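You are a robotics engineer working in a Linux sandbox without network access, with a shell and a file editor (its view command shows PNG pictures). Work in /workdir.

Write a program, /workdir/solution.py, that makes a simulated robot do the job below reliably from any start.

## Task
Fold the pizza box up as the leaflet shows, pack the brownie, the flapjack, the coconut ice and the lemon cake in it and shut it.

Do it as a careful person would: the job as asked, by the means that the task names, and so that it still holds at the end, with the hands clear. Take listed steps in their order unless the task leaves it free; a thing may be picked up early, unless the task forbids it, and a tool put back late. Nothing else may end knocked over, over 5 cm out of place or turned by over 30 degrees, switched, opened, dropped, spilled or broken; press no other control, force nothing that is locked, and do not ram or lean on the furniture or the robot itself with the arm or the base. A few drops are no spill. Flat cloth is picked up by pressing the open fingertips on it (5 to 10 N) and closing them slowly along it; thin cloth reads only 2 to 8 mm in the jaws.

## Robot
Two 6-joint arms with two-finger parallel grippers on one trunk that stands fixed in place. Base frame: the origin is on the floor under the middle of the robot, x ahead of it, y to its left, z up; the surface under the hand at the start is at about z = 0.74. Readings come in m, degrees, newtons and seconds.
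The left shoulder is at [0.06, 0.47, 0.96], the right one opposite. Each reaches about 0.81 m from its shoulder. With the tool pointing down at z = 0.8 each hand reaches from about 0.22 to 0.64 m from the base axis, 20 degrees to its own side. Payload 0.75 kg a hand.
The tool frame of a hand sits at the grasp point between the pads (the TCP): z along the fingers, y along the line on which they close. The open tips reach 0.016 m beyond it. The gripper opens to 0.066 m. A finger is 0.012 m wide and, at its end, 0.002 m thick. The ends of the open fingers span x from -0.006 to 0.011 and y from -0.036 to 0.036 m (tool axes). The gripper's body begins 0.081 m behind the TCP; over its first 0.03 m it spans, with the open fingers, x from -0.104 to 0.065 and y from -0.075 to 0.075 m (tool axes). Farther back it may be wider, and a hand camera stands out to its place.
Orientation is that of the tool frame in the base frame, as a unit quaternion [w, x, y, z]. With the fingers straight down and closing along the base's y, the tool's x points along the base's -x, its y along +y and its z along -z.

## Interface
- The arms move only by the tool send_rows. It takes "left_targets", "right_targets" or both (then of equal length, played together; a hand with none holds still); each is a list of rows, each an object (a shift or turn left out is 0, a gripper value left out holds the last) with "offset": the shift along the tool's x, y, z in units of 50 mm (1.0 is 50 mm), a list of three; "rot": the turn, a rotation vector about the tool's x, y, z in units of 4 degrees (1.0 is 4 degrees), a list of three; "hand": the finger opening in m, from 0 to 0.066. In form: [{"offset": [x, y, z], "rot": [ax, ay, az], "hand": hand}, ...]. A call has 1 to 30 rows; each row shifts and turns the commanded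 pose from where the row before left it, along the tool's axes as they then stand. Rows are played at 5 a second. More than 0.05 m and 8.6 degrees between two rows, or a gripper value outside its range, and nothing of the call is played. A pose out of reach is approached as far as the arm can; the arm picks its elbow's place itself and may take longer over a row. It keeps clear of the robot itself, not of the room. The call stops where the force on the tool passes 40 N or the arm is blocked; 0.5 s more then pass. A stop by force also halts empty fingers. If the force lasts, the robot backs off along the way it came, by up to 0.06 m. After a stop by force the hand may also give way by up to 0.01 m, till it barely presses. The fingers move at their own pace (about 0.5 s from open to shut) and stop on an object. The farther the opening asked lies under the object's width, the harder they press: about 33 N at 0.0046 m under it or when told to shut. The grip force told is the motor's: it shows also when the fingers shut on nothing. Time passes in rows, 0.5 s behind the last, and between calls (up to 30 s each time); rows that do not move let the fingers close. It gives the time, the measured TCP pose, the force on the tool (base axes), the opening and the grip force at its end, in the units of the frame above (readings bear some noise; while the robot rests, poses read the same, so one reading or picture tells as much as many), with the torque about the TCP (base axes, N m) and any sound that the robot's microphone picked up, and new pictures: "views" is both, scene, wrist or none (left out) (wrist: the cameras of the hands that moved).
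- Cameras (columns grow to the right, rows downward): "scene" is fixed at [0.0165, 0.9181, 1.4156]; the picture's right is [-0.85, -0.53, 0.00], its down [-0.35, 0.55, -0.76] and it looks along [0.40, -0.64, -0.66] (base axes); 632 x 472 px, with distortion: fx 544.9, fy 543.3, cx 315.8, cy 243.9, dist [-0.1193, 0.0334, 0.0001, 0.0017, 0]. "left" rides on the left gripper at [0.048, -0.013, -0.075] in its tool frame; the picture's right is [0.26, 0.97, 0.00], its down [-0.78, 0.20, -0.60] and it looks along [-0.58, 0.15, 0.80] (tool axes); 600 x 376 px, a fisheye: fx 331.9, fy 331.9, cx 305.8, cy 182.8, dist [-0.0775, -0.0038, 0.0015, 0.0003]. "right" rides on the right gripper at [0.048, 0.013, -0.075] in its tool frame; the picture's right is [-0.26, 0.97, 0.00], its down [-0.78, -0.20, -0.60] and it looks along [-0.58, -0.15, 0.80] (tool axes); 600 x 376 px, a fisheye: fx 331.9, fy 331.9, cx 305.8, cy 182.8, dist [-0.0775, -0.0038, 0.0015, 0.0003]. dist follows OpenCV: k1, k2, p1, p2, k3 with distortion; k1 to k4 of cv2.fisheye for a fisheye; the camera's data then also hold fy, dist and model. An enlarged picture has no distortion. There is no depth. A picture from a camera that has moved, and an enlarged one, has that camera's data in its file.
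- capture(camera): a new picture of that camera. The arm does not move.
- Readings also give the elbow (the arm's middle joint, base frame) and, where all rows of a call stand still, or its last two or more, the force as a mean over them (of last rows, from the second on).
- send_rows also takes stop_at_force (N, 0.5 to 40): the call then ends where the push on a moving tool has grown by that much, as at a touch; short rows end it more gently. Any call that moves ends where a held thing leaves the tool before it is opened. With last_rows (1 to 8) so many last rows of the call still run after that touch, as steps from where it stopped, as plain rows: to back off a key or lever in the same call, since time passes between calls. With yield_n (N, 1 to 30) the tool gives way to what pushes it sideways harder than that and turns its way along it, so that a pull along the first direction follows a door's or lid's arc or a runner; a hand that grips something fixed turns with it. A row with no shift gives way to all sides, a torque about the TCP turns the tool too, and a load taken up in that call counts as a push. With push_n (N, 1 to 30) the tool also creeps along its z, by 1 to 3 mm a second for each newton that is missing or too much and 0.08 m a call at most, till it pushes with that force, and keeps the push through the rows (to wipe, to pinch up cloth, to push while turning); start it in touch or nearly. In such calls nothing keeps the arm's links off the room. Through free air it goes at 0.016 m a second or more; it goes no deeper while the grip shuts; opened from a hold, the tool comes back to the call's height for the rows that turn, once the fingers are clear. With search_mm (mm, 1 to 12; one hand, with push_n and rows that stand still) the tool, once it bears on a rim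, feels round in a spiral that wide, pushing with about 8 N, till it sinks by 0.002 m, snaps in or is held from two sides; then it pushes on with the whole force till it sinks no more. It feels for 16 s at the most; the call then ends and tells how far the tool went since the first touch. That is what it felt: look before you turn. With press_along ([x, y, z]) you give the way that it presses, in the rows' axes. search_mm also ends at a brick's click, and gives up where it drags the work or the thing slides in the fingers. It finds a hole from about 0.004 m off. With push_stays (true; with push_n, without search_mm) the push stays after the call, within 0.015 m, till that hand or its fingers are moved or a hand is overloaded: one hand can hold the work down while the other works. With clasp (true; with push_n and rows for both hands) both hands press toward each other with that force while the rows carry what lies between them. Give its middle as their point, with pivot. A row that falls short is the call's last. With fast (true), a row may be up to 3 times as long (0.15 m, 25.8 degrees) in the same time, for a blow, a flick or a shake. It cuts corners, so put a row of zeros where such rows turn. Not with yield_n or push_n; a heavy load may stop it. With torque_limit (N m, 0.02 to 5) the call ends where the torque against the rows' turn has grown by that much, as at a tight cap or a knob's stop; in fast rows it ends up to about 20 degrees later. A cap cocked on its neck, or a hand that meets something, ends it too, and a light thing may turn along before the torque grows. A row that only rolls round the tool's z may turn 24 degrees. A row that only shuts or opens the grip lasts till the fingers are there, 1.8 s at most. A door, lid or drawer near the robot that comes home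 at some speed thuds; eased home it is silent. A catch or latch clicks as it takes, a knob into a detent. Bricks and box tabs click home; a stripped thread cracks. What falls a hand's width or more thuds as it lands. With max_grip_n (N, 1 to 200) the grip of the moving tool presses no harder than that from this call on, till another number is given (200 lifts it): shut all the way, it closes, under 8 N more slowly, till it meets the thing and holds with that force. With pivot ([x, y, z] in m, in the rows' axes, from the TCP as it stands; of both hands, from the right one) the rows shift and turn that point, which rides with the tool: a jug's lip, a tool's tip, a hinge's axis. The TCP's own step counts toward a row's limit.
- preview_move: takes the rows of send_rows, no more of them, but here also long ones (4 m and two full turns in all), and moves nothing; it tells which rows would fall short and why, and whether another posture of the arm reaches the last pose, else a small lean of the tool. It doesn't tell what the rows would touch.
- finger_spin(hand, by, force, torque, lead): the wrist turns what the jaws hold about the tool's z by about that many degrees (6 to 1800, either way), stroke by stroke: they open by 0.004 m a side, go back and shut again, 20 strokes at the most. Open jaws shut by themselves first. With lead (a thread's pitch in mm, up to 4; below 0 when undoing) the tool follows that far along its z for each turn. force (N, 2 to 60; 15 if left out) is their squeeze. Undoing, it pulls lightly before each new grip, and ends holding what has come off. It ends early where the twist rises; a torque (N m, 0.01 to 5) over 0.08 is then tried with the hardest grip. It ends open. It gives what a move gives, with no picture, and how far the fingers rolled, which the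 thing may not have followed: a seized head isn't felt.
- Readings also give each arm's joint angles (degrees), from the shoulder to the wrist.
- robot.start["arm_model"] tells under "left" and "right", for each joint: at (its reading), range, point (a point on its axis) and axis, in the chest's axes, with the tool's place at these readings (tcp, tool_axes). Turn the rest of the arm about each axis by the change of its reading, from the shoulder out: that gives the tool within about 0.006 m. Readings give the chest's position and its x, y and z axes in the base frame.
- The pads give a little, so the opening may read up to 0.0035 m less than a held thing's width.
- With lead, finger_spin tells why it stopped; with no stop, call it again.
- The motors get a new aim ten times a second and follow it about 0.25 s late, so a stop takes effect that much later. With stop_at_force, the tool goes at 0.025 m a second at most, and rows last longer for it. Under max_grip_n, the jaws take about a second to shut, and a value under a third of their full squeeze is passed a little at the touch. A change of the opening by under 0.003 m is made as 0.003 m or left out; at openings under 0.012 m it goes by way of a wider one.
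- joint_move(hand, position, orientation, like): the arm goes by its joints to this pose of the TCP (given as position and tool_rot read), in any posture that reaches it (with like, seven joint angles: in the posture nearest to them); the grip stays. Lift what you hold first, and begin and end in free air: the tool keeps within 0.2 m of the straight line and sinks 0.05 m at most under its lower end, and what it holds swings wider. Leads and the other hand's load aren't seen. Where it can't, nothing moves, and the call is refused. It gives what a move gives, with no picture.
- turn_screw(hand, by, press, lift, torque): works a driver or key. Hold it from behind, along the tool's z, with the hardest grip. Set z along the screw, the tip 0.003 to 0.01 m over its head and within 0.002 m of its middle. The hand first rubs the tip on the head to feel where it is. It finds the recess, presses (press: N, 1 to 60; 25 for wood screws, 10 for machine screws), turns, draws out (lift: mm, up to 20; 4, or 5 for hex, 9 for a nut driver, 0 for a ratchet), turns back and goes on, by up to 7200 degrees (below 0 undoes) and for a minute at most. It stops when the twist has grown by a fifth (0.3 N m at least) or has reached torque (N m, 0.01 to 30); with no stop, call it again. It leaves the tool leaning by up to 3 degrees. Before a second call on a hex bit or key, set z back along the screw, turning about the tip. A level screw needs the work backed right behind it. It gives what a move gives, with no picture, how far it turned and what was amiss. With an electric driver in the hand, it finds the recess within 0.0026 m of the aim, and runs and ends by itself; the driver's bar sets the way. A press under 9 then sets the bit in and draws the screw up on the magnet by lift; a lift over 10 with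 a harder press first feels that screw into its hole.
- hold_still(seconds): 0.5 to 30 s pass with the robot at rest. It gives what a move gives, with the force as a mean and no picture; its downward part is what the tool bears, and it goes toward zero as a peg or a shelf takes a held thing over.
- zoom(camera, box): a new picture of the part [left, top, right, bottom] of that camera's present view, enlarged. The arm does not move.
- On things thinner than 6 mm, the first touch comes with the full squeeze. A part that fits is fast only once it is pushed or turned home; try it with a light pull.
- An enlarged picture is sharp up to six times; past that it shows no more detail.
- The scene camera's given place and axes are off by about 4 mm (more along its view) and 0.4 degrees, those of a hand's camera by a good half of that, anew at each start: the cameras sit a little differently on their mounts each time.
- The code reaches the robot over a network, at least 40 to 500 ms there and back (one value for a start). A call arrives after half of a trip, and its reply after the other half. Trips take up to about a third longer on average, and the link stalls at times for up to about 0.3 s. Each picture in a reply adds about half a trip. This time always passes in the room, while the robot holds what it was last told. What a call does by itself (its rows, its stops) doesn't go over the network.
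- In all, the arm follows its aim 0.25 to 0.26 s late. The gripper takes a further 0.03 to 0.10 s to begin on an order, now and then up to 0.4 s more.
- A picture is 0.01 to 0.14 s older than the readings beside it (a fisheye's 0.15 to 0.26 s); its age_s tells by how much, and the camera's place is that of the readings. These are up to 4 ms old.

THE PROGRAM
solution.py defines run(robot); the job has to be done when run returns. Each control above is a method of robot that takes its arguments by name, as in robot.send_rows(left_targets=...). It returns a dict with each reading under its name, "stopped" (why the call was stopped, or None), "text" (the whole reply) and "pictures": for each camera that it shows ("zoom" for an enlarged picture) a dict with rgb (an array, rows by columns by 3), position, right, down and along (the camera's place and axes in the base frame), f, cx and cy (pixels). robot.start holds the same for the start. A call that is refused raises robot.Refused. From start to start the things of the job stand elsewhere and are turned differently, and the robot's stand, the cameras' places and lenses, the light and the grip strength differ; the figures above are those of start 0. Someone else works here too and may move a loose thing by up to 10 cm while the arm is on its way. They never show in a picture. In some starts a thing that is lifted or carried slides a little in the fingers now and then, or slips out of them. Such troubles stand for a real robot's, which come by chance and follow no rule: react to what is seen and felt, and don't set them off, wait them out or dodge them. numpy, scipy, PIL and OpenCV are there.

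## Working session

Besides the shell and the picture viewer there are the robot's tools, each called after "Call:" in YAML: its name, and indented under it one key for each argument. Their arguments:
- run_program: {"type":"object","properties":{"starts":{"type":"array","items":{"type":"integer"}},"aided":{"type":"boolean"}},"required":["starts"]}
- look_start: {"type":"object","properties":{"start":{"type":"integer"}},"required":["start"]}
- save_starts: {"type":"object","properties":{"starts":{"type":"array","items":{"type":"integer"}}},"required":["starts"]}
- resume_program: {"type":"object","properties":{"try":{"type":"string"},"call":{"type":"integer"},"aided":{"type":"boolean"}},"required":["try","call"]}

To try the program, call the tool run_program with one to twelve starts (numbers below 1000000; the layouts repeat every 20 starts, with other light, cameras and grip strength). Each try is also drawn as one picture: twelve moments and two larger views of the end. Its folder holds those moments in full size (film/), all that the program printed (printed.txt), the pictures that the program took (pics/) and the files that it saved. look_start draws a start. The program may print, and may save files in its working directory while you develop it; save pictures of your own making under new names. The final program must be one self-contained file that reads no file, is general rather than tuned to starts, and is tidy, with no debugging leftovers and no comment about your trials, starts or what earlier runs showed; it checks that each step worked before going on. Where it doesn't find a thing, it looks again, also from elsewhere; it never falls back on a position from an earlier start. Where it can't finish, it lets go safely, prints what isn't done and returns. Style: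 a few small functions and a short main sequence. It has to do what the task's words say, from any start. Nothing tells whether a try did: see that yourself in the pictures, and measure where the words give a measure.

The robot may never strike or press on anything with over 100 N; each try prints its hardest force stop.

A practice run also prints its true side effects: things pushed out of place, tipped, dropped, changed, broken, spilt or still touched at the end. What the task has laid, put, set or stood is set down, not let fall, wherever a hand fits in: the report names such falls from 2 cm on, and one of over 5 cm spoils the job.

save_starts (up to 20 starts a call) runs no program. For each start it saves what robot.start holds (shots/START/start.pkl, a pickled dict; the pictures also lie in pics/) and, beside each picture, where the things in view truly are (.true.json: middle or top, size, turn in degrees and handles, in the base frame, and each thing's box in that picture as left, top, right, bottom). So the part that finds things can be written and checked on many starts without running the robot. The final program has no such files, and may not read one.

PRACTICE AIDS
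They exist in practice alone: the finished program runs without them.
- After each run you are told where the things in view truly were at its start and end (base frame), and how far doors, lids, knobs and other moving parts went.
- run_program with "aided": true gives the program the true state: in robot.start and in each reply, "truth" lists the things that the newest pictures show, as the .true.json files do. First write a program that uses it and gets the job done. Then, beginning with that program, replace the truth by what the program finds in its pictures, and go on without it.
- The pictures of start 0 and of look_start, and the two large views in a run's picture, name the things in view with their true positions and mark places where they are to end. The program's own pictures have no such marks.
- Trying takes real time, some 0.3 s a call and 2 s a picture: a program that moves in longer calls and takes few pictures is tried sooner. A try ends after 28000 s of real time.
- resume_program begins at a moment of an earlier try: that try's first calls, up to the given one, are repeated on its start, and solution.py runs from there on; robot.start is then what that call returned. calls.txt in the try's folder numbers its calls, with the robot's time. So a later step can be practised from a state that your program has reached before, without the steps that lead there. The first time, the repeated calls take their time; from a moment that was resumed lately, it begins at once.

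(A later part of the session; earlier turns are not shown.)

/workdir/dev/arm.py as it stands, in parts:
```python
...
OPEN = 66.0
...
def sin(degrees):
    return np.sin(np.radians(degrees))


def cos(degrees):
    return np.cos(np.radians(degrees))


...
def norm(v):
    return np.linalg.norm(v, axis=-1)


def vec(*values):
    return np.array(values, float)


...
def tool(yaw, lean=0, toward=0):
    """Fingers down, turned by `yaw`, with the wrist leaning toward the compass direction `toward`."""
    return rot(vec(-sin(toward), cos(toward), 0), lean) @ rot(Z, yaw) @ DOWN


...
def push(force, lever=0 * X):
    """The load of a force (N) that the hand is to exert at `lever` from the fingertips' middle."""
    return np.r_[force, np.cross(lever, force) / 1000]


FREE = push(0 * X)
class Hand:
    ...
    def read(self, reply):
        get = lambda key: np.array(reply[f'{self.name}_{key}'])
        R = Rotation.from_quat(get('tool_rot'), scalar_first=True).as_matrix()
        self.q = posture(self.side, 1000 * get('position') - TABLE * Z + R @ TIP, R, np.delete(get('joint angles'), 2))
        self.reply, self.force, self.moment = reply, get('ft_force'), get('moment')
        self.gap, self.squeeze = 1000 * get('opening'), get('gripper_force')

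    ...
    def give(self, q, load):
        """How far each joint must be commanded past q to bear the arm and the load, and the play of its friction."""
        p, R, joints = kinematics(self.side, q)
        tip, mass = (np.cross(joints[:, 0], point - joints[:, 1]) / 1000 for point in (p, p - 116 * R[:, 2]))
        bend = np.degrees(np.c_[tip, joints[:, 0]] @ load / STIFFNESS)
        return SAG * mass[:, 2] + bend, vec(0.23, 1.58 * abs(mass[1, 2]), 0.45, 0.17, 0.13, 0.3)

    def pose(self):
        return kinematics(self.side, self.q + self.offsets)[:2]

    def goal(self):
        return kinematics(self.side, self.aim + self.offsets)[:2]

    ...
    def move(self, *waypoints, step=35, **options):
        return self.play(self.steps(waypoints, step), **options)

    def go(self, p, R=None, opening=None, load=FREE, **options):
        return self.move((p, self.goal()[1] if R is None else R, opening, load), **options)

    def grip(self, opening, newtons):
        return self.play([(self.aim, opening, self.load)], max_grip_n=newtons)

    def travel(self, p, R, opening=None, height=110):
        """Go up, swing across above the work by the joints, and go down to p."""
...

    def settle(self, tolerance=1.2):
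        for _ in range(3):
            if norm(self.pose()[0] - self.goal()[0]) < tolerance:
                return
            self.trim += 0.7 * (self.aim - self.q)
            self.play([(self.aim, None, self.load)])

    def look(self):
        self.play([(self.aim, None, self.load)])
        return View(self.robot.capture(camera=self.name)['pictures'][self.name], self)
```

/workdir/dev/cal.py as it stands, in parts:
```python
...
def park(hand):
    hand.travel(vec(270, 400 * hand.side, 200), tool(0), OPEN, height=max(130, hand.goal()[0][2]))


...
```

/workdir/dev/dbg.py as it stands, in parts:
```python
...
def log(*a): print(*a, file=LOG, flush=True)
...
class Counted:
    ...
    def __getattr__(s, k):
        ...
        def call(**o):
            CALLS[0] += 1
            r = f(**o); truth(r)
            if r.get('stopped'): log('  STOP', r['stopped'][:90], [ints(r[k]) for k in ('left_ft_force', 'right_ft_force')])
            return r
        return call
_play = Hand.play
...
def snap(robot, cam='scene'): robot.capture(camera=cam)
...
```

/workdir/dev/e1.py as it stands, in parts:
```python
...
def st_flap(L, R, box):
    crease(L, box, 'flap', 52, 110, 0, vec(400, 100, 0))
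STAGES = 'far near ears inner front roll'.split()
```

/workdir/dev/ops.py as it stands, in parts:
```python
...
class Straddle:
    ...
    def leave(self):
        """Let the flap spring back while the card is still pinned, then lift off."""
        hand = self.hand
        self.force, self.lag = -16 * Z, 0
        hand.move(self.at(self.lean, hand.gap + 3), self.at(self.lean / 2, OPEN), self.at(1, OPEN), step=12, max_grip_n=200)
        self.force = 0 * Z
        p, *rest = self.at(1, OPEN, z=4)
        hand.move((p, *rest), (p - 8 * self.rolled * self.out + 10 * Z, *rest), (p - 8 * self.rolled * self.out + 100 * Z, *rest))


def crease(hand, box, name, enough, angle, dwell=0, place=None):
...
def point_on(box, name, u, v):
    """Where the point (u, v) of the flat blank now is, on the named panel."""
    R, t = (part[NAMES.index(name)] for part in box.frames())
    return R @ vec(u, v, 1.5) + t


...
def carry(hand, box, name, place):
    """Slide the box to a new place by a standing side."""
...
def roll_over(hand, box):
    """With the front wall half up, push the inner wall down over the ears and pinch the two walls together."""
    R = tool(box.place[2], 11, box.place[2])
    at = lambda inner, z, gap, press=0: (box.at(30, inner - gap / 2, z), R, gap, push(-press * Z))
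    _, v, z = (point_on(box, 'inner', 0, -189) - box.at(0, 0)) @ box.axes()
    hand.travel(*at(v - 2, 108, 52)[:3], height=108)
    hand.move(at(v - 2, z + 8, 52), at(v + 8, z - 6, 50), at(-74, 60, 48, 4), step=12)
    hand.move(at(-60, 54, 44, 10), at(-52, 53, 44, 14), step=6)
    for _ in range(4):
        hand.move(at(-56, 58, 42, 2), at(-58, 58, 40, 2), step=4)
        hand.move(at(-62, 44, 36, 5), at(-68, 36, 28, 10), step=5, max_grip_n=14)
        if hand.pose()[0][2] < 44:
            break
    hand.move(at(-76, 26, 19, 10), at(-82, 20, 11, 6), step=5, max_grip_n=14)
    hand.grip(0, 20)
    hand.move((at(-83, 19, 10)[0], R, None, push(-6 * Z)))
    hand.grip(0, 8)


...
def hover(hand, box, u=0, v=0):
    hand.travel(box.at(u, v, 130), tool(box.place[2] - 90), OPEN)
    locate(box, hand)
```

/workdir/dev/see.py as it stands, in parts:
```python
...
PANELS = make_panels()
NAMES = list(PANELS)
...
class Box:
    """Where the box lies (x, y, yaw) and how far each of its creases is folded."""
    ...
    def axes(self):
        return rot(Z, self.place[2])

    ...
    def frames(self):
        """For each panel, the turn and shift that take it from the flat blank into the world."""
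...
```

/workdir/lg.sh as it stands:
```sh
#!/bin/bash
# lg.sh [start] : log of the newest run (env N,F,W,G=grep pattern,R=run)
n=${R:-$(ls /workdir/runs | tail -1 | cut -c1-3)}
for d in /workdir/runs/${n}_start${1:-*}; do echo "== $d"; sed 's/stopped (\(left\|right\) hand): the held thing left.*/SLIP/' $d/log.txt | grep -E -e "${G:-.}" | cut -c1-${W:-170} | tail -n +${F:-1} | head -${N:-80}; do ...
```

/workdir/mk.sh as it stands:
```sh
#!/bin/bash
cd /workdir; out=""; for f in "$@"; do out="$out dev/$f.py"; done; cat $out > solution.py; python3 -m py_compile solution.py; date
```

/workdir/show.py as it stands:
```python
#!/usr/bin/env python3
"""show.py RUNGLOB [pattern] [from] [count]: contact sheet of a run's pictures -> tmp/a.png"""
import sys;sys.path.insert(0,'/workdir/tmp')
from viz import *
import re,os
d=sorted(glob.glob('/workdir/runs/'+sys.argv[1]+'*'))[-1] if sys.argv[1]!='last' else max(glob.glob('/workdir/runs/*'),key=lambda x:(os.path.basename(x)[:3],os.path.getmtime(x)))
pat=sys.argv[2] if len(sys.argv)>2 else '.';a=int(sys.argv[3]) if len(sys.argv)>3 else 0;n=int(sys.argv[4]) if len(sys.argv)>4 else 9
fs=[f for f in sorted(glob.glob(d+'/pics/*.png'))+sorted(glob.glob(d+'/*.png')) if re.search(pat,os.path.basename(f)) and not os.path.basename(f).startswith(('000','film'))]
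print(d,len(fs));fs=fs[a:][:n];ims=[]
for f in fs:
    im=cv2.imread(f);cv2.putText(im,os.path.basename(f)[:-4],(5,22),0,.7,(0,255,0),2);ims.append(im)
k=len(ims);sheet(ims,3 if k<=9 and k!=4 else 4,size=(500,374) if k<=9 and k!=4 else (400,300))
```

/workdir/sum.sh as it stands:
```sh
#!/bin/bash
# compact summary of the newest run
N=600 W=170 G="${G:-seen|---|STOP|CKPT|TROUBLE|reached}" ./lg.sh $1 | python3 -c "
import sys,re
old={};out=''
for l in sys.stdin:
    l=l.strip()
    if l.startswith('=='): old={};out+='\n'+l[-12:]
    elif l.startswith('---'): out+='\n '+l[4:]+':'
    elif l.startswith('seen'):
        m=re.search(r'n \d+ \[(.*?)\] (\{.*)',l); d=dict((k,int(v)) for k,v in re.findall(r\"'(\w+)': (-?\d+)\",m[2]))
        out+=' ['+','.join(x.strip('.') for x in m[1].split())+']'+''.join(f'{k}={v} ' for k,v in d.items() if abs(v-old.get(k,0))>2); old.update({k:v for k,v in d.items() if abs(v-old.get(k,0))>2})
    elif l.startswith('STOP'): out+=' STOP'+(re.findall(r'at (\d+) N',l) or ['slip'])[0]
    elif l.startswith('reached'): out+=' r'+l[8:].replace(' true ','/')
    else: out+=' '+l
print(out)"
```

```bash
cd /workdir && python3 - <<'E'
s=open('dev/ops.py').read()
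s=s.replace("""        self.force, self.lag = -16 * Z, 0
        hand.move(self.at(self.lean, hand.gap + 3),""","""        self.force, self.lag = -14 * Z, 0
        hand.move(self.at(self.lean, hand.gap, hand.opening), self.at(self.lean, hand.gap, hand.opening))
        hand.move(self.at(self.lean, hand.gap + 3),""")
open('dev/ops.py','w').write(s)
E
cat > dev/lid.py <<'E'


# ------------------------------------------------------------------ the lid
def swung(box, angle, flap=None):
    """The box with its lid swung up and over by `angle`: first the back wall stands up, then the lid comes down."""
    return Box(box.place, {**box.folds, 'back': min(angle, 90), 'lid': max(angle - 90, 0), 'flap': flap or box.folds['flap']})


def outside(box, name, v):
    """The point on the outer face of a panel that lies at (0, v) on the flat blank."""
    R, t = (part[NAMES.index(name)] for part in box.frames())
    return R @ vec(0, v, 0) + t


def astride(box, tip, lean, gap, which, opening=None, force=0 * Z):
    """The waypoint that has the finger toward the lid (which = 1) or the front (-1) at `tip`, leaning toward the lid."""
    R = tool(box.place[2], lean, box.place[2] + 90)
    return tip - which * R[:, 1] * gap / 2, R, gap if opening is None else opening, push(force)


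def pin(hand, box):
    R = tool(box.place[2] + 90, 25, box.place[2] - 135)
    hand.travel(box.at(-30, -87, 100), R, 0)
    hand.go(box.at(-30, -87, 64), R)
    hand.settle(2)
    hand.move((box.at(-30, -87, 57), R, None, FREE), (box.at(-30, -87, 57), R, None, push(-12 * Z)))


def raise_lid(hand, box):
    def at(angle, depth=26):
        return astride(box, point_on(swung(box, angle), 'flap', 0, 316 + depth), 90 - box.folds['flap'] - angle, 0, 0)[:2]
    hand.travel(*at(0, 110), 34)
    hand.go(*at(0))
    hand.grip(0, 10)
    hand.move(*[(*at(angle), None, FREE) for angle in range(10, 71, 10)], step=25)
    snap(hand.robot)
    hand.robot.hold_still(seconds=3)
    hand.move(*[(*at(angle), None, FREE) for angle in (60, 50, 38)], step=25)
    hand.grip(40, 200)
    hand.go(*at(38, 90))


def push_lid(hand, box, start, end):
    def at(angle):
        b, reach = swung(box, angle), np.interp(angle, (85, 150), (150, 45))
        if angle < 79:
            return astride(box, outside(b, 'lid', 316) + box.axes() @ vec(0, 2 - 23 * cos(79), -23 * sin(79)), 35, OPEN, -1)
        return astride(box, outside(b, 'lid', 143 + reach), np.interp(angle, (100, 150), (35, 28)), OPEN, -1)
    if start < 90:
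        p, R, *_ = at(start)
        hand.travel(p + box.axes() @ vec(0, 40, 0), R, OPEN, height=260)
    hand.move(*[at(angle) for angle in np.linspace(start, end, 1 + int((end - start) / 7))], step=14)


def tuck(hand, box):
    def at(angle, gap, lean, z=0):
        return astride(box, outside(swung(box, angle), 'lid', 143 + 136) + z * Z, -lean, gap, 1)
    hand.travel(*at(158, OPEN, 25, 40)[:3], height=150)
    hand.move(at(158, OPEN, 25, 8))
    hand.settle(1.5)
    hand.move(at(161, OPEN, 25), step=6)
    snap(hand.robot, 'right')
    for gap in (58, 50, 44):
        hand.move(at(162, gap, 25), step=3, max_grip_n=15)
    snap(hand.robot, 'right')
    for angle in (164, 166, 169):
        hand.move(at(angle, 44, 25), step=3)
    snap(hand.robot, 'right')
    hand.move(at(170, 56, 12), at(172, OPEN, 6), step=4, max_grip_n=200)
    for angle in (176, 180, 182):
        hand.move(at(angle, OPEN, 6), step=4)
    snap(hand.robot, 'right')
    hand.robot.hold_still(seconds=5)
    hand.move(at(180, OPEN, 6, 10), at(180, OPEN, 20, 100))
E
python3 - <<'E'
s=open('/workdir/dev/e1.py').read()
s=s.replace("crease(L, box, 'flap', 52, 110, 0, vec(400, 100, 0))","""crease(L, box, 'flap', 52, 110, 0)
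def st_back(L, R, box):
    carry(L, box, 'near side', vec(370, 130, 0))
    hover(L, box, 0, 150)
def st_lift(L, R, box):
    pin(R, box)
    raise_lid(L, box)
    push_lid(L, box, 28, 135)
    snap(L.robot)
    R.go(box.at(-30, -87, 66))
    R.go(box.at(-30, -170, 120))
    push_lid(L, box, 135, 158)
    snap(L.robot)
def st_tuck(L, R, box):
    tuck(R, box)
    L.go(L.goal()[0] + vec(0, 40, 80))
    park(R)
    hover(L, box, 0, 60)
    L.robot.hold_still(seconds=20)
    hover(L, box, 0, 60)""")
open('/workdir/dev/e1.py','w').write(s)
E
echo "043 wings flap back lift tuck" > dev/resume.txt; ./mk.sh arm see cal ops lid dbg e_loc e1 e_run
```

```text
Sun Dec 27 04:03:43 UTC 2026
```

Call:
resume_program:
  try: "043_start38"
  call: 761
  aided: true

```text
start 38: the program ran to its end; ended at 1157 s after 114 calls; force stops 1, the hardest at 40 N; side effects: pz box lid is still touched; pz box flap is still touched; picture: runs/045_start38/film.png
truly, at the start (base frame, m): pizza box middle [0.392, 0.191, 0.741], turned 3.0 degrees; brownie middle [0.499, -0.299, 0.759], turned -117.0 degrees; pizza box inside top [0.392, 0.192, 0.743], turned 3.0 degrees; flapjack middle [0.537, -0.222, 0.759], turned -115.0 degrees; coconut ice middle [0.409, -0.255, 0.759], turned -113.0 degrees; lemon cake middle [0.448, -0.178, 0.759], turned -116.0 degrees; pizza box front wall middle [0.397, 0.074, 0.741], turned to -0.0 degrees (shut 90.0, open 0.0); pizza box left front ear middle [0.285, 0.068, 0.741], turned to -0.0 degrees (shut 90.0, open 0.0); pizza box wall top middle [0.398, 0.045, 0.741], turned to -0.0 degrees (shut 90.0, open 0.0); pizza box inner wall middle [0.399, 0.016, 0.741], turned to 0.0 degrees (shut 90.0, open 0.0); pizza box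 left side middle [0.28, 0.186, 0.741], turned to 0.0 degrees (shut 90.0, open 0.0); pizza box right front ear middle [0.509, 0.078, 0.741], turned to -0.0 degrees (shut 90.0, open 0.0); pizza box right side middle [0.504, 0.196, 0.741], turned to 0.0 degrees (shut 90.0, open 0.0); pizza box back wall middle [0.386, 0.308, 0.741], turned to -0.0 degrees (shut 90.0, open 0.0); pizza box left back ear middle [0.275, 0.302, 0.741], turned to 0.0 degrees (shut 90.0, open 0.0); square cake slab middle [0.473, -0.238, 0.744], turned -116.0 degrees
truly, at the end (base frame, m): pizza box middle [0.439, 0.061, 0.742], turned 8.0 degrees; brownie middle [0.499, -0.299, 0.759], turned -117.0 degrees; pizza box inside top [0.439, 0.063, 0.743], turned 8.0 degrees; flapjack middle [0.537, -0.222, 0.759], turned -115.0 degrees; coconut ice middle [0.409, -0.255, 0.759], turned -113.0 degrees; lemon cake middle [0.448, -0.178, 0.759], turned -116.0 degrees; pizza box lid middle [0.421, 0.19, 0.827], turned to 98.7 degrees (shut 90.0, open 0.0); pizza box lid flap middle [0.424, 0.168, 0.893], turned to 146.2 degrees (shut 90.0, open 0.0); pizza box right lid wing middle [0.507, 0.181, 0.827], turned to 83.5 degrees (shut 90.0, open 0.0); pizza box wall top middle [0.451, -0.027, 0.794], turned to 77.4 degrees (shut 90.0, open 0.0); pizza box right back ear middle [0.485, 0.161, 0.768], turned to 81.4 degrees (shut 90.0, open 0.0); pizza box inner wall middle [0.45, -0.023, 0.769], turned to 101.6 degrees (shut 90.0, open 0.0); pizza box front wall middle [0.451, -0.03, 0.767], turned to 89.6 degrees (shut 90.0, open 0.0); pizza box back wall middle [0.423, 0.177, 0.741], turned to -0.1 degrees (shut 90.0, open 0.0); pizza box right front ear middle [0.508, -0.019, 0.768], turned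 to 89.6 degrees (shut 90.0, open 0.0); pizza box right side middle [0.525, 0.073, 0.767], turned to 88.7 degrees (shut 90.0, open 0.0)
truly, parts that move: pizza box front wall turns from 90 (shut) to 0 (open) degrees: -0 at the start, -0 to 90.5 on the way, 89.6 at the end; pizza box left front ear turns from 90 (shut) to 0 (open) degrees: -0 at the start, -0 to 90.1 on the way, 89.6 at the end; pizza box wall top turns from 90 (shut) to 0 (open) degrees: -0 at the start, -0 to 78.6 on the way, 77.4 at the end; pizza box inner wall turns from 90 (shut) to 0 (open) degrees: 0 at the start, 0 to 101.6 on the way, 101.6 at the end; pizza box left side turns from 90 (shut) to 0 (open) degrees: 0 at the start, 0 to 89 on the way, 88.9 at the end; pizza box right front ear turns from 90 (shut) to 0 (open) degrees: -0 at the start, -0 to 90.6 on the way, 89.6 at the end; pizza box right side turns from 90 (shut) to 0 (open) degrees: 0 at the start, 0 to 88.7 on the way, 88.7 at the end; pizza box back wall turns from 90 (shut) to 0 (open) degrees: -0 at the start, -0.5 to 0.2 on the way, -0.1 at the end
```

```bash
cd /workdir && ./sum.sh; N=300 ./lg.sh | grep -A90 -e '--- back'
```

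```text
/045_start38
 flap: [403,130,-1]F=90 nf=90 T=79 I=100 NS=89 ff=90 FS=89 nb=78 fb=80 fw=84 nw=83  STOP40 r17/2 [431,116,4]fl=3  r50/48 [455,104,9]fl=20  r107/104 [458,103,10]fl=55  CKPT flap 821
 back: [440,106,8] CKPT back 833
 lift: CKPT lift 859
 tuck: TROUBLE the right arm cannot reach far enough
--- back
l#822 @370,89,110 e-1,-3,-0 F-3,3,0 M0,3 a1,2 g33.9/0 
l#823 @370,89,80 e2,-1,2 F0,-1,1 M-2,3 a-1,1 g33.9/0 
l#824 @370,89,30 e-1,1,0 F0,-0,-0 M-1,4 a-1,1 g33.9/0 
l#825 @370,89,30 e-2,1,-2 F2,-0,7 M0,-15 a3,1 g1.9/34 [455,102,9] 
l#827 @353,96,29 e-0,0,1 F-1,1,-1 M8,-6 a0,0 g1.8/33 [440,106,8 tilt1] 
l#828 @353,96,29 e-0,0,1 F-1,1,0 M6,-11 a0,0 g1.8/33 
l#829 @353,96,29 e0,1,1 F-2,1,-0 M-1,3 a1,-1 g19.8/0 [440,106,8] 
l#830 @353,96,79 e4,7,-4 F-0,-0,-2 M8,-10 a9,6 g19.8/0 
l#831 @370,280,130 e2,3,0 F2,-2,-0 M-1,1 a-1,2 g65.5/0 
  seen [-68.4  -9.8  -5.8] n 47 [440. 106.   8.] {'F': 90, 'nf': 90, 'T': 78, 'I': 101, 'NS': 89, 'ff': 90, 'FS': 89, 'nb': 78, 'fb': 80, 'fw': 84, 'nw': 83, 'fl': 55}
CKPT back 833
--- lift
r#834 @422,16,110 e4,1,0 F4,4,-1 M3,2 a-2,-3 g0.0/26 
r#835 @422,16,100 e4,1,-2 F0,-1,1 M-1,3 a0,-3 g0.0/26 
r#836 @422,16,64 e2,0,-2 F0,1,2 M-3,-2 a0,-3 g0.0/26 
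r#837 @422,16,64 e-0,-0,-4 F-0,-1,1 M1,-1 a-2,5 g0.0/25 
r#838 @422,16,64 e-2,-2,-7 F1,2,-0 M-5,0 a-4,5 g0.0/26 
r#839 @422,16,64 e-0,-4,-7 F0,0,-1 M2,2 a-10,1 g0.0/26 
r#840 @422,16,57 e-1,-4,-4 F2,2,12 M6,-3 a-6,0 g0.0/25 
l#841 @387,481,110 e-1,-0,-1 F2,0,0 M7,-3 a-0,3 g33.5/0 
l#842 @387,481,92 e-1,0,-1 F-0,1,1 M0,3 a-0,3 g33.5/0 
l#843 @394,434,23 e1,3,2 F0,0,1 M-3,0 a-0,1 g33.5/0 
l#844 @394,434,23 e0,1,0 F1,-0,3 M-8,-14 a-3,2 g2.4/11 fl=53 
l#845 @419,258,234 e1,-1,-3 F-3,4,-2 M-1,-5 a2,3 g2.3/11 lid=59 fl=46 [440,106,8 tilt5] 
l#848 @403,370,166 e2,-1,-1 F4,-0,-0 M-1,14 a2,-0 g2.3/11 lid=36 fl=50 [441,106,8 tilt3] 
l#849 @403,370,166 e1,-2,-1 F3,-1,-0 M1,2 a1,-2 g40.3/0 lid=25 [440,106,8 tilt1] 
l#850 @403,367,229 e3,-1,-2 F-0,-0,-1 M2,-3 a1,0 g40.3/0 
l#851 @391,458,260 e1,1,2 F2,0,1 M3,7 a4,-1 g66.0/0 [440,106,8] 
l#852 @391,458,64 e1,-1,-0 F0,0,1 M-2,4 a-2,3 g66.0/0 
l#854 @430,178,86 e20,23,11 F-6,18,21 M97,46 a1,-16 g66.0/0 fb=95 lid=95 nw=81 fl=141 [446,101,5] 
r#856 @422,16,66 e3,-4,8 F0,0,-2 M-1,-2 a4,-4 g0.0/26 fb=82 lid=91 fl=130 [438,61,8] 
r#857 @434,-67,120 e-0,-0,8 F2,2,0 M-1,-7 a7,-7 g0.0/25 
l#858 @429,185,56 e8,-14,22 F-2,-1,20 M20,40 a-23,-22 g66.1/0 lid=98 fl=146 [439,61,8] 
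CKPT lift 859
--- tuck
r#860 @449,43,150 e1,-1,-2 F-6,-4,-0 M-1,-5 a-2,-1 g65.5/0 
r#861 @449,43,131 e0,-0,-7 F2,3,0 M-1,1 a-2,3 g65.5/0 
r#862 @449,43,99 e0,2,-3 F1,0,0 M-2,1 a1,-2 g65.5/0 
r#863 @449,43,99 e-1,1,-5 F1,2,1 M3,-1 a-1,0 g65.5/0 
r#864 @449,43,99 e-2,-0,-6 F-2,-2,0 M2,-5 a-6,4 g65.5/0 
r#865 @449,43,99 e-3,-1,-9 F5,4,-1 M-5,0 a-7,5 g65.5/0 
r#866 @449,40,85 e-0,-1,-3 F3,3,-0 M-6,4 a-3,2 g65.5/0 
r#868 @449,43,84 e1,-1,4 F-4,-4,-1 M5,-4 a2,-2 g57.9/0 
r#869 @448,47,86 e2,-1,7 F-5,-5,0 M7,2 a2,-2 g49.9/0 
r#870 @448,49,87 e3,-1,6 F2,0,0 M-1,3 a3,-3 g42.9/0 
r#872 @448,48,83 e1,-1,4 F1,1,-1 M-4,-1 a1,-1 g42.9/0 
r#873 @448,47,78 e1,-2,3 F4,4,0 M-4,-1 a1,3 g42.9/0 
r#874 @449,45,71 e2,-2,3 F4,3,-0 M-5,3 a3,3 g42.9/0 
TROUBLE the right arm cannot reach far enough
```

```bash
cd /workdir && tail -n +1 runs/045_start38/calls.txt | sed -n '1,3p;822,830p' | cut -c1-400; wc -l runs/045_start38/calls.txt; ./show.py last scene; grep -c . runs/045_start38/printed.txt
```

```text
1 0.8 s joint_move
2 1.5 s joint_move
3 3.1 s send_rows
822 1090.5 s send_rows
823 1091.3 s send_rows
824 1092.2 s send_rows
825 1093.8 s send_rows
826 1095.0 s send_rows
827 1095.7 s joint_move
828 1096.5 s send_rows
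829 1097.4 s send_rows
830 1098.4 s send_rows
875 runs/045_start38/calls.txt
/workdir/runs/045_start38 3
0
```

View /workdir/tmp/a.png

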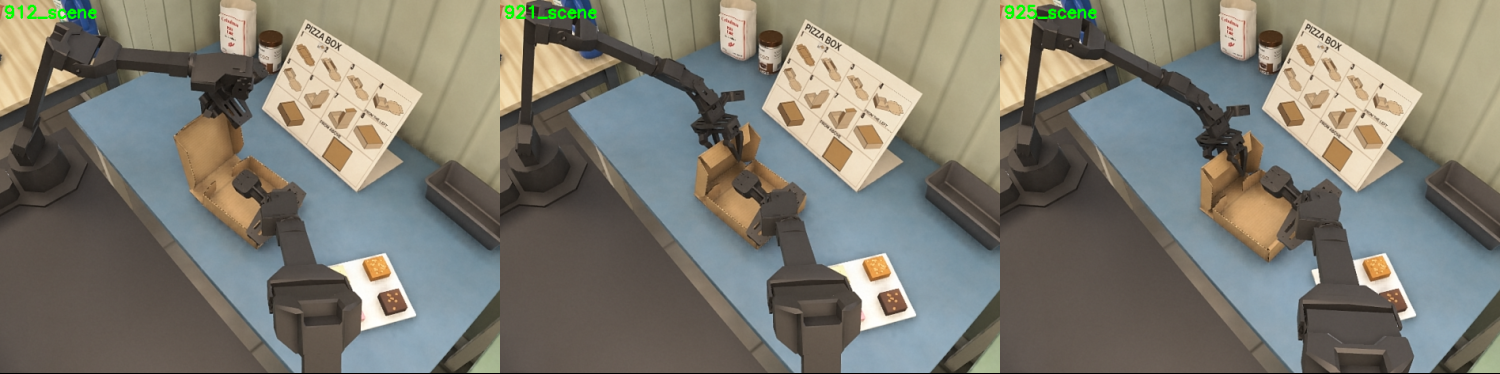

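```bash
cd /workdir
python3 - <<'E'
s=open('dev/dbg.py').read()
s=s.replace("            return r\n        return call","            if 'out of reach' in r.get('text', ''): log('  REACH', [l[:260] for l in r['text'].split('\\n') if 'reach' in l])\n            return r\n        return call")
open('dev/dbg.py','w').write(s)
s=open('dev/lid.py').read()
a=s.index('def pin('); b=s.index('def raise_lid')
s=s[:a]+'''def pin(hand, box, u, v, z, newtons=16):
    """Hold the box down with the shut fingertips, their broad way across the box."""
    R = tool(box.place[2], 28, box.place[2] - 90)
    hand.travel(box.at(u, v, z + 45), R, 0)
    hand.go(box.at(u, v, z + 8), R)
    hand.settle(2)
    hand.move((box.at(u, v, z + 1), R, None, FREE), (box.at(u, v, z + 1), R, None, push(-newtons * Z)))


def unpin(hand):
    p, R = hand.goal()
    hand.move((p, R, None, FREE), (p + 15 * Z, R, None, FREE), (p - 90 * R[:, 2], R, None, FREE))


def sweep_ear(hand, box, name, angle):
    """Sweep an ear round with one finger, toward the other finger, which backs the side wall from outside."""
    su, sv = np.sign(PANELS[name][1])
    folds = (-25, 0, 25, 50, 75, 100, 125, 150, 175)
    inward, along = (-24, -8, 10, 27, 38, 39, 30, 17, 4), (42, 44, 43, 36, 23, 5, -13, -27, -35)

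    def at(fold, z=36):
        inner, outer = 86.5 - np.interp(fold, folds, inward), np.interp(fold, (-25, 0, 110, 150), (113, 108, 108, 91))
        v = 88.3 + np.interp(fold, folds, along)
        return box.at(su * (inner + outer) / 2, sv * v, z), tool(box.place[2] - 90), min(OPEN, outer - inner), FREE

    start = box.folds[name] - 25
    hand.travel(*at(start, 80)[:3])
    hand.move(at(start))
    hand.move(*[at(fold) for fold in np.linspace(start, angle, 12)], step=8, max_grip_n=8)
    hand.robot.hold_still(seconds=3)
    hand.move(*[at(fold) for fold in np.linspace(angle, 80, 6)], at(80, 80), step=14, max_grip_n=200)


'''+s[b:]
s=s.replace("hand.move(*[(*at(angle), None, FREE) for angle in range(10, 71, 10)], step=25)","""for angle in range(10, 71, 10):
        hand.move((*at(angle), None, push(3 * box.axes() @ vec(0, cos(angle), sin(angle)))), step=25)""").replace("hand.grip(0, 10)","hand.grip(0, 20)")
s=s.replace("    hand.move(*[at(angle) for angle in np.linspace(start, end, 1 + int((end - start) / 7))], step=14)","""    for angle in np.linspace(start, end, 1 + int((end - start) / 9)):
        hand.move(at(angle), step=14)""")
open('dev/lid.py','w').write(s)
s=open('dev/e1.py').read()
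s=s.replace("""    hover(L, box, 0, 150)
""","""    hover(L, box, 0, 150)
def st_bears(L, R, box):
    pin(R, box, -30, -50, 3)
    sweep_ear(L, box, 'near back ear', 175)
    sweep_ear(L, box, 'far back ear', 175)
    unpin(R)
    hover(L, box, 0, 150)
""").replace("    pin(R, box)\n","    pin(R, box, -86.5, -50, 53)\n").replace("""    R.go(box.at(-30, -87, 66))
    R.go(box.at(-30, -170, 120))
""","    unpin(R)\n")
open('dev/e1.py','w').write(s)
E
echo "045 flap back bears lift tuck" > dev/resume.txt; ./mk.sh arm see cal ops lid dbg e_loc e1 e_run
```

```text
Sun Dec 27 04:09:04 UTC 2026
```

Call:
resume_program:
  try: "045_start38"
  call: 821
  aided: true

```text
start 38: the program ran to its end; ended at 1201 s after 94 calls; force stops 1, the hardest at 40 N; side effects: pz box lid is still touched; pz box flap is still touched; picture: runs/046_start38/film.png
truly, at the start (base frame, m): pizza box middle [0.392, 0.191, 0.741], turned 3.0 degrees; brownie middle [0.499, -0.299, 0.759], turned -117.0 degrees; pizza box inside top [0.392, 0.192, 0.743], turned 3.0 degrees; flapjack middle [0.537, -0.222, 0.759], turned -115.0 degrees; coconut ice middle [0.409, -0.255, 0.759], turned -113.0 degrees; lemon cake middle [0.448, -0.178, 0.759], turned -116.0 degrees; pizza box front wall middle [0.397, 0.074, 0.741], turned to -0.0 degrees (shut 90.0, open 0.0); pizza box left front ear middle [0.285, 0.068, 0.741], turned to -0.0 degrees (shut 90.0, open 0.0); pizza box wall top middle [0.398, 0.045, 0.741], turned to -0.0 degrees (shut 90.0, open 0.0); pizza box inner wall middle [0.399, 0.016, 0.741], turned to 0.0 degrees (shut 90.0, open 0.0); pizza box left side middle [0.28, 0.186, 0.741], turned to 0.0 degrees (shut 90.0, open 0.0); pizza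 box right front ear middle [0.509, 0.078, 0.741], turned to -0.0 degrees (shut 90.0, open 0.0); pizza box right side middle [0.504, 0.196, 0.741], turned to 0.0 degrees (shut 90.0, open 0.0); pizza box back wall middle [0.386, 0.308, 0.741], turned to -0.0 degrees (shut 90.0, open 0.0); pizza box left back ear middle [0.275, 0.302, 0.741], turned to 0.0 degrees (shut 90.0, open 0.0); square cake slab middle [0.473, -0.238, 0.744], turned -116.0 degrees
truly, at the end (base frame, m): pizza box middle [0.469, 0.035, 0.757], turned 10.0 degrees; brownie middle [0.499, -0.299, 0.759], turned -117.0 degrees; pizza box inside top [0.468, 0.037, 0.759], turned 10.0 degrees; flapjack middle [0.537, -0.222, 0.759], turned -115.0 degrees; coconut ice middle [0.409, -0.255, 0.759], turned -113.0 degrees; lemon cake middle [0.448, -0.178, 0.759], turned -116.0 degrees; pizza box lid middle [0.445, 0.169, 0.828], turned to 93.6 degrees (shut 90.0, open 0.0); pizza box wall top middle [0.483, -0.042, 0.824], turned to 78.4 degrees (shut 90.0, open 0.0); pizza box lid flap middle [0.448, 0.15, 0.898], turned to 135.5 degrees (shut 90.0, open 0.0); pizza box inner wall middle [0.483, -0.043, 0.799], turned to 100.6 degrees (shut 90.0, open 0.0); pizza box front wall middle [0.484, -0.05, 0.799], turned to 89.6 degrees (shut 90.0, open 0.0); pizza box right lid wing middle [0.531, 0.164, 0.83], turned to 84.3 degrees (shut 90.0, open 0.0); pizza box left front ear middle [0.426, -0.057, 0.799], turned to 89.6 degrees (shut 90.0, open 0.0); pizza box left lid wing middle [0.365, 0.134, 0.83], turned to 82.5 degrees (shut 90.0, open 0.0); pizza box right front ear middle [0.54, -0.036, 0.799], turned to 89.6 degrees (shut 90.0, open 0.0); pizza box right back ear middle [0.511, 0.132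, 0.768], turned to 96.7 degrees (shut 90.0, open 0.0)
truly, parts that move: pizza box front wall turns from 90 (shut) to 0 (open) degrees: -0 at the start, -0 to 89.6 on the way, 89.6 at the end; pizza box left front ear turns from 90 (shut) to 0 (open) degrees: -0 at the start, -0 to 89.6 on the way, 89.6 at the end; pizza box wall top turns from 90 (shut) to 0 (open) degrees: -0 at the start, -0 to 78.6 on the way, 78.4 at the end; pizza box inner wall turns from 90 (shut) to 0 (open) degrees: 0 at the start, 0 to 100.7 on the way, 100.6 at the end; pizza box left side turns from 90 (shut) to 0 (open) degrees: 0 at the start, 0 to 89 on the way, 88.8 at the end; pizza box right front ear turns from 90 (shut) to 0 (open) degrees: -0 at the start, -0 to 89.6 on the way, 89.6 at the end; pizza box right side turns from 90 (shut) to 0 (open) degrees: 0 at the start, 0 to 88.7 on the way, 88.6 at the end; pizza box back wall turns from 90 (shut) to 0 (open) degrees: -0 at the start, -2.3 to 18.5 on the way, 10.8 at the end
```

```bash
cd /workdir && N=300 W=330 ./lg.sh | cut -c1-330
```

```text
== /workdir/runs/046_start38
--- back
l#822 @370,89,110 e-0,-3,-1 F-2,4,0 M-1,0 a2,4 g33.9/0 F=90 nf=90 T=78 I=101 NS=89 ff=90 FS=89 nb=78 fb=80 fw=84 nw=83 fl=55 [458,103,10] 
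l#823 @370,89,80 e3,-6,11 F0,-1,3 M-2,10 a-14,-6 g33.9/0 
l#824 @370,89,30 e8,-13,31 F-0,-1,6 M-10,12 a-36,-18 g33.9/0 
l#825 @370,89,30 e8,-13,29 F-1,2,5 M-15,15 a-36,-17 g0.0/10 
  REACH ['left hand out of reach, approached as far as the arm can: row 3 (row 3: the arm would meet the other arm; short by 0.015 m and 1.0 degrees)']
l#827 @368,87,54 e1,1,0 F-1,1,-1 M-2,1 a2,0 g0.0/10 [453,108,9] 
l#828 @368,87,54 e1,1,0 F1,-0,1 M-2,1 a1,1 g0.0/10 
l#829 @368,87,54 e1,2,1 F-1,1,-1 M-8,3 a2,1 g20.0/0 
l#830 @368,87,104 e2,1,2 F0,0,-1 M-3,1 a2,-0 g20.0/0 
l#831 @370,280,130 e3,4,0 F2,-1,-0 M-4,3 a-2,-0 g66.0/0 
  seen [-79.1  -9.6  -7.5] n 41 [453. 108.   9.] {'F': 90, 'nf': 90, 'T': 78, 'I': 101, 'NS': 89, 'ff': 90, 'FS': 89, 'nb': 78, 'fb': 80, 'fw': 84, 'nw': 83, 'fl': 55}
CKPT back 833
--- bears
r#834 @431,54,110 e1,-3,-3 F1,0,1 M-8,-1 a-2,1 g0.0/25 
r#835 @431,54,48 e1,-1,-2 F0,1,2 M-2,3 a-2,3 g0.0/26 
r#836 @431,54,11 e3,8,14 F-3,-2,11 M-40,16 a15,-4 g0.0/25 
r#837 @431,54,11 e2,9,13 F-0,2,14 M-48,15 a17,-8 g0.0/26 [453,108,9 tilt1] 
r#838 @431,54,11 e-2,3,-0 F0,3,9 M-47,11 a5,-4 g0.0/25 [454,99,9 tilt10] 
r#839 @431,54,11 e-2,2,-0 F3,5,11 M-47,11 a4,-2 g0.0/26 [453,99,9 tilt10] 
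r#840 @431,54,4 e-2,3,5 F3,12,33 M-142,89 a-21,-44 g0.0/26 [453,99,9 tilt7] 
l#841 @352,216,110 e1,2,2 F-2,2,-0 M5,3 a3,1 g50.0/0 B=-2 
l#842 @352,216,80 e0,2,1 F-0,-0,1 M2,3 a0,-2 g50.0/0 [453,98,9 tilt7] 
l#843 @352,216,36 e1,0,0 F1,-0,1 M4,-3 a-2,-0 g50.0/0 
l#844 @359,147,36 e1,2,-2 F-1,4,1 M4,-1 a4,1 g20.7/0 nb=150 [452,96,10 tilt6] 
l#846 @359,202,80 e-1,2,-1 F-1,1,-2 M0,-1 a1,1 g60.8/0 nb=95 [452,94,10 tilt5] 
l#847 @516,241,110 e-1,7,-1 F-3,1,-0 M-7,1 a4,3 g50.8/0 [452,94,10 tilt4] 
l#848 @516,241,80 e0,6,-0 F0,-0,1 M0,5 a2,-1 g50.8/0 [452,93,10 tilt4] 
l#849 @516,241,36 e0,6,-1 F1,0,0 M5,3 a1,0 g50.8/0 [451,93,11 tilt4] 
l#850 @530,174,36 e-1,3,-3 F-5,4,1 M3,0 a4,5 g33.0/0 fb=159 [451,92,11 tilt3] 
l#852 @513,227,80 e1,1,-1 F-0,-0,-2 M-6,-4 a3,1 g60.3/0 fb=97 [453,89,10 tilt2] 
r#853 @438,12,83 e-5,-11,-17 F4,4,-2 M0,-3 a-22,9 g0.0/26 B=-0 [451,74,10] 
l#854 @430,256,130 e2,0,-2 F4,-2,-1 M-3,0 a0,-2 g66.0/0 
  seen [ 0.9  1.2 -0.2] n 144 [451.  74.  10.] {'F': 90, 'nf': 90, 'T': 79, 'I': 100, 'NS': 89, 'ff': 90, 'FS': 89, 'nb': 95, 'fb': 97, 'fw': 84, 'nw': 83, 'fl': 55}
CKPT bears 856
--- lift
r#857 @375,11,110 e-2,5,-0 F3,4,-0 M-2,-3 a3,-4 g0.0/26 
r#858 @375,11,98 e-3,4,-3 F-1,-0,0 M1,1 a-2,2 g0.0/26 
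r#859 @375,11,61 e-3,4,-1 F-0,0,1 M-2,7 a-1,1 g0.0/26 
r#860 @375,11,61 e-4,2,-4 F1,0,1 M-1,2 a-3,2 g0.0/26 
r#861 @375,11,61 e-3,0,-5 F0,1,0 M2,1 a-3,2 g0.0/25 
r#862 @375,11,61 e-3,-2,-6 F-1,-0,-0 M2,-1 a-6,4 g0.0/26 
r#863 @375,11,54 e-0,-4,-2 F-2,4,18 M17,18 a-24,-29 g0.0/25 
l#864 @388,448,110 e1,1,-1 F2,0,-1 M-1,-4 a2,0 g34.0/0 [452,74,10] 
l#865 @388,448,92 e-2,1,2 F1,-1,1 M-2,0 a-1,2 g34.0/0 
l#866 @396,401,23 e-3,-1,0 F-1,-0,1 M0,4 a-2,3 g34.0/0 
l#867 @396,401,23 e-2,-2,-0 F-1,0,3 M-4,-10 a-3,3 g2.1/20 
l#868 @397,394,64 e-4,-1,-3 F-1,-8,-4 M-22,-20 a3,5 g2.2/21 lid=4 fl=53 [451,74,10] 
l#869 @400,380,103 e-2,0,-2 F0,-6,-6 M-28,-18 a6,4 g2.3/21 lid=7 [452,74,10 tilt1] 
l#870 @403,359,140 e0,3,-2 F-1,-6,-6 M-26,-6 a9,2 g2.3/21 lid=9 [453,74,9 tilt2] 
l#871 @408,333,172 e0,7,-2 F-3,-3,-4 M-17,-7 a12,-4 g2.2/20 fl=56 [454,73,9 tilt3] 
l#872 @413,301,198 e1,8,-0 F-3,-1,-2 M-17,-10 a12,-4 g2.2/21 [455,73,8 tilt3] 
l#873 @419,265,219 e2,8,0 F-3,1,-3 M-10,1 a13,-6 g2.1/20 lid=11 [455,73,8 tilt2] 
l#874 @426,226,234 e1,7,0 F-4,3,-3 M-7,0 a12,-7 g2.1/20 [455,73,8 tilt1] 
l#877 @407,338,166 e-0,-2,1 F3,-2,-1 M-2,0 a3,2 g2.1/20 lid=3 [454,73,9 tilt1] 
l#878 @407,338,166 e-1,-0,1 F2,-1,0 M3,5 a-2,-4 g40.1/0 lid=-2 
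l#879 @407,335,229 e-1,-0,1 F1,0,-2 M0,-3 a1,1 g40.1/0 B=18 [454,72,9 tilt1] 
l#880 @392,425,260 e1,0,-1 F3,0,1 M0,2 a4,-1 g66.0/0 [454,72,9] 
l#881 @392,425,64 e-3,-3,-1 F1,-1,1 M-5,-2 a-2,3 g66.0/0 
l#882 @399,386,64 e-2,11,-3 F-2,7,3 M-15,2 a0,4 g65.5/0 fl=91 [455,71,9] 
l#883 @402,366,96 e5,12,3 F-2,6,2 M-17,-4 a3,-6 g65.6/0 lid=3 fl=94 [457,69,8] 
l#884 @406,340,124 e6,13,4 F-2,8,5 M-26,-7 a3,-10 g65.6/0 lid=9 fl=103 [458,68,7] 
l#885 @411,311,148 e7,10,10 F-2,6,4 M-26,-4 a0,-11 g65.9/0 lid=15 
l#886 @417,278,166 e6,4,11 F-2,3,4 M-18,-4 a-4,-15 g66.0/0 lid=36 fl=86 
l#887 @423,242,178 e4,4,5 F-2,1,3 M-16,1 a-3,-4 g66.0/0 lid=54 fl=75 
l#888 @429,206,181 e3,1,3 F-3,2,2 M-14,0 a-2,-4 g66.0/0 lid=65 fl=70 
l#889 @434,180,165 e2,-2,4 F-3,1,2 M-9,-6 a-5,-1 g66.0/0 lid=85 
l#890 @437,163,147 e4,-1,5 F-3,1,3 M-14,-2 a-7,-6 g66.0/0 lid=88 fl=109 
l#891 @439,151,126 e3,2,3 F-2,2,3 M-3,2 a-4,-3 g66.0/0 fl=124 [458,67,7] 
l#892 @440,146,106 e7,9,10 F-6,10,14 M64,27 a-4,-6 g66.0/0 fl=136 [459,66,6] 
l#893 @440,146,86 e15,7,26 F-11,13,27 M103,45 a-15,-24 g66.1/0 [462,62,5] 
r#895 @382,-30,133 e5,-4,7 F2,3,0 M6,0 a7,-7 g0.0/26 B=10 lid=86 fl=131 [468,33,10 tilt6] 
l#896 @440,146,86 e6,-1,5 F-0,1,3 M-3,6 a-2,-12 g66.0/0 
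l#897 @438,153,66 e7,-7,21 F-1,-1,17 M22,22 a-21,-16 g66.0/0 lid=91 [468,35,10 tilt12] 
l#898 @438,154,56 e8,-9,30 F-6,4,29 M58,55 a-25,-24 g66.0/0 fl=134 
CKPT lift 899
--- tuck
r#900 @463,12,150 e-2,-3,-3 F-5,-4,0 M0,1 a2,-0 g66.0/0 lid=93 [469,35,10 tilt11] 
r#901 @463,12,131 e1,-1,-3 F0,0,2 M-5,1 a-0,0 g66.0/0 
r#902 @463,12,99 e0,-1,-2 F1,1,2 M-3,1 a1,0 g66.0/0 
r#903 @463,12,99 e0,-1,-3 F-1,-0,0 M3,-3 a-0,0 g66.0/0 
r#904 @463,12,99 e-2,-2,-4 F-5,-4,0 M1,0 a-3,4 g66.0/0 
r#905 @463,12,99 e-1,-2,-2 F-4,-3,-0 M-2,-4 a-3,4 g66.0/0 
r#906 @463,10,85 e1,3,4 F-0,1,1 M-6,0 a4,-2 g66.0/0 
r#908 @463,13,84 e0,3,4 F-4,-5,-0 M3,-7 a0,-5 g58.0/0 [469,35,10 tilt10] 
r#909 @462,16,86 e-1,4,5 F-4,-4,0 M4,2 a0,-4 g50.0/0 
r#910 @462,19,87 e-0,4,4 F-4,-4,-0 M4,-3 a2,-4 g44.1/0 
r#912 @462,17,83 e-2,4,1 F0,0,1 M-5,2 a-2,-2 g44.1/0 
r#913 @462,16,78 e-2,4,-2 F1,1,1 M-3,3 a-1,-1 g44.1/0 
r#914 @462,15,71 e-1,4,1 F1,1,1 M-8,0 a0,-3 g44.1/0 
TROUBLE the right arm cannot reach far enough
```

```bash
cd /workdir
python3 - <<'E'
s=open('dev/arm.py').read()
a=s.index('    def settle('); b=s.index('    def look(')
s=s[:a]+'''    def settle(self, tolerance=1.2):
        """Correct the joints that have stuck short of their aim or run past it."""
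        for _ in range(4):
            if norm(self.pose()[0] - self.goal()[0]) < tolerance:
                return
            error, play = self.aim - self.q, self.give(self.aim, self.load)[1]
            lead = np.where(abs(error) > (0.07, 0.07, 0.08, 0.2, 0.15, 0.5), play * np.sign(error), self.lead)
            self.trim += np.where(lead * np.sign(error) - self.lead * np.sign(error) > play, -0.5 * lead, 0.8 * error)
            self.lead = lead
            self.play([(self.aim, None, self.load)])

'''+s[b:]
open('dev/arm.py','w').write(s)
s=open('dev/lid.py').read()
a=s.index('def raise_lid'); 
s=s[:a]+'''def raise_lid(hand, box):
    def at(angle, depth=26):
        lean = max(-42, 90 - box.folds['flap'] - angle)
        return astride(box, point_on(swung(box, angle, min(box.folds['flap'], 112 - angle + 30)), 'flap', 0, 316 + depth), lean, 0, 0)[:2]
    hand.travel(*at(0, 110), 34)
    hand.go(*at(0))
    hand.grip(0, 20)
    for angle in (*range(10, 101, 10), 106):
        hand.move((*at(angle), None, push(3 * box.axes() @ vec(0, cos(angle), sin(angle)))), step=25)
    snap(hand.robot)
    hand.robot.hold_still(seconds=10)
    hand.move(*[(*at(angle), None, FREE) for angle in (95, 80, 65, 52)], step=25)
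    hand.grip(40, 200)
    hand.go(*at(52, 90))
    snap(hand.robot)


def push_lid(hand, box, start, end):
    def at(angle):
        b, reach = swung(box, angle), np.interp(angle, (85, 150), (146, 45))
        return astride(box, outside(b, 'lid', 143 + reach), np.interp(angle, (100, 150), (35, 28)), OPEN, -1)
    if start < 90:
        p, R, *_ = at(start)
        hand.travel(p + box.axes() @ vec(0, 75, 0), R, OPEN, height=260)
    for angle in np.linspace(start, end, 1 + int((end - start) / 9)):
        hand.move(at(angle), step=14)
        if start < 90 and int(angle) % 3 == 0:
            snap(hand.robot)


def tuck(hand, box):
    def at(angle, gap, reach=136, z=0):
        return astride(box, outside(swung(box, angle), 'lid', 143 + reach) + z * Z, -25, gap, 1)
    hand.travel(*at(158, OPEN, z=40)[:3], height=150)
    hand.move(at(158, OPEN, z=8))
    hand.settle(1.5)
    hand.move(at(161, OPEN), step=6)
    snap(hand.robot, 'right')
    for gap in (58, 50, 44):
        hand.move(at(162, gap), step=3, max_grip_n=15)
    snap(hand.robot, 'right')
    for angle in (164, 166, 169):
        hand.move(at(angle, 44), step=3)
    snap(hand.robot, 'right')
    hand.move(at(169, 46, 160), step=6, max_grip_n=200)
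    for angle in (173, 177, 180, 182):
        hand.move(at(angle, 50, 160), step=4)
    snap(hand.robot, 'right')
    hand.robot.hold_still(seconds=5)
    hand.move(at(180, 50, 160, 10), at(180, 50, 160, 100))
'''
open('dev/lid.py','w').write(s)
s=open('dev/e1.py').read()
s=s.replace("def st_back(L, R, box):\n","def st_back(L, R, box):\n    park(R)\n").replace("pin(R, box, -30, -50, 3)","pin(R, box, -86.5, -50, 53)").replace("push_lid(L, box, 28, 135)","push_lid(L, box, 20, 135)")
open('dev/e1.py','w').write(s)
E
./mk.sh arm see cal ops lid dbg e_loc e1 e_run
```

```text
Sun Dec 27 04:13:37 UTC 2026
```

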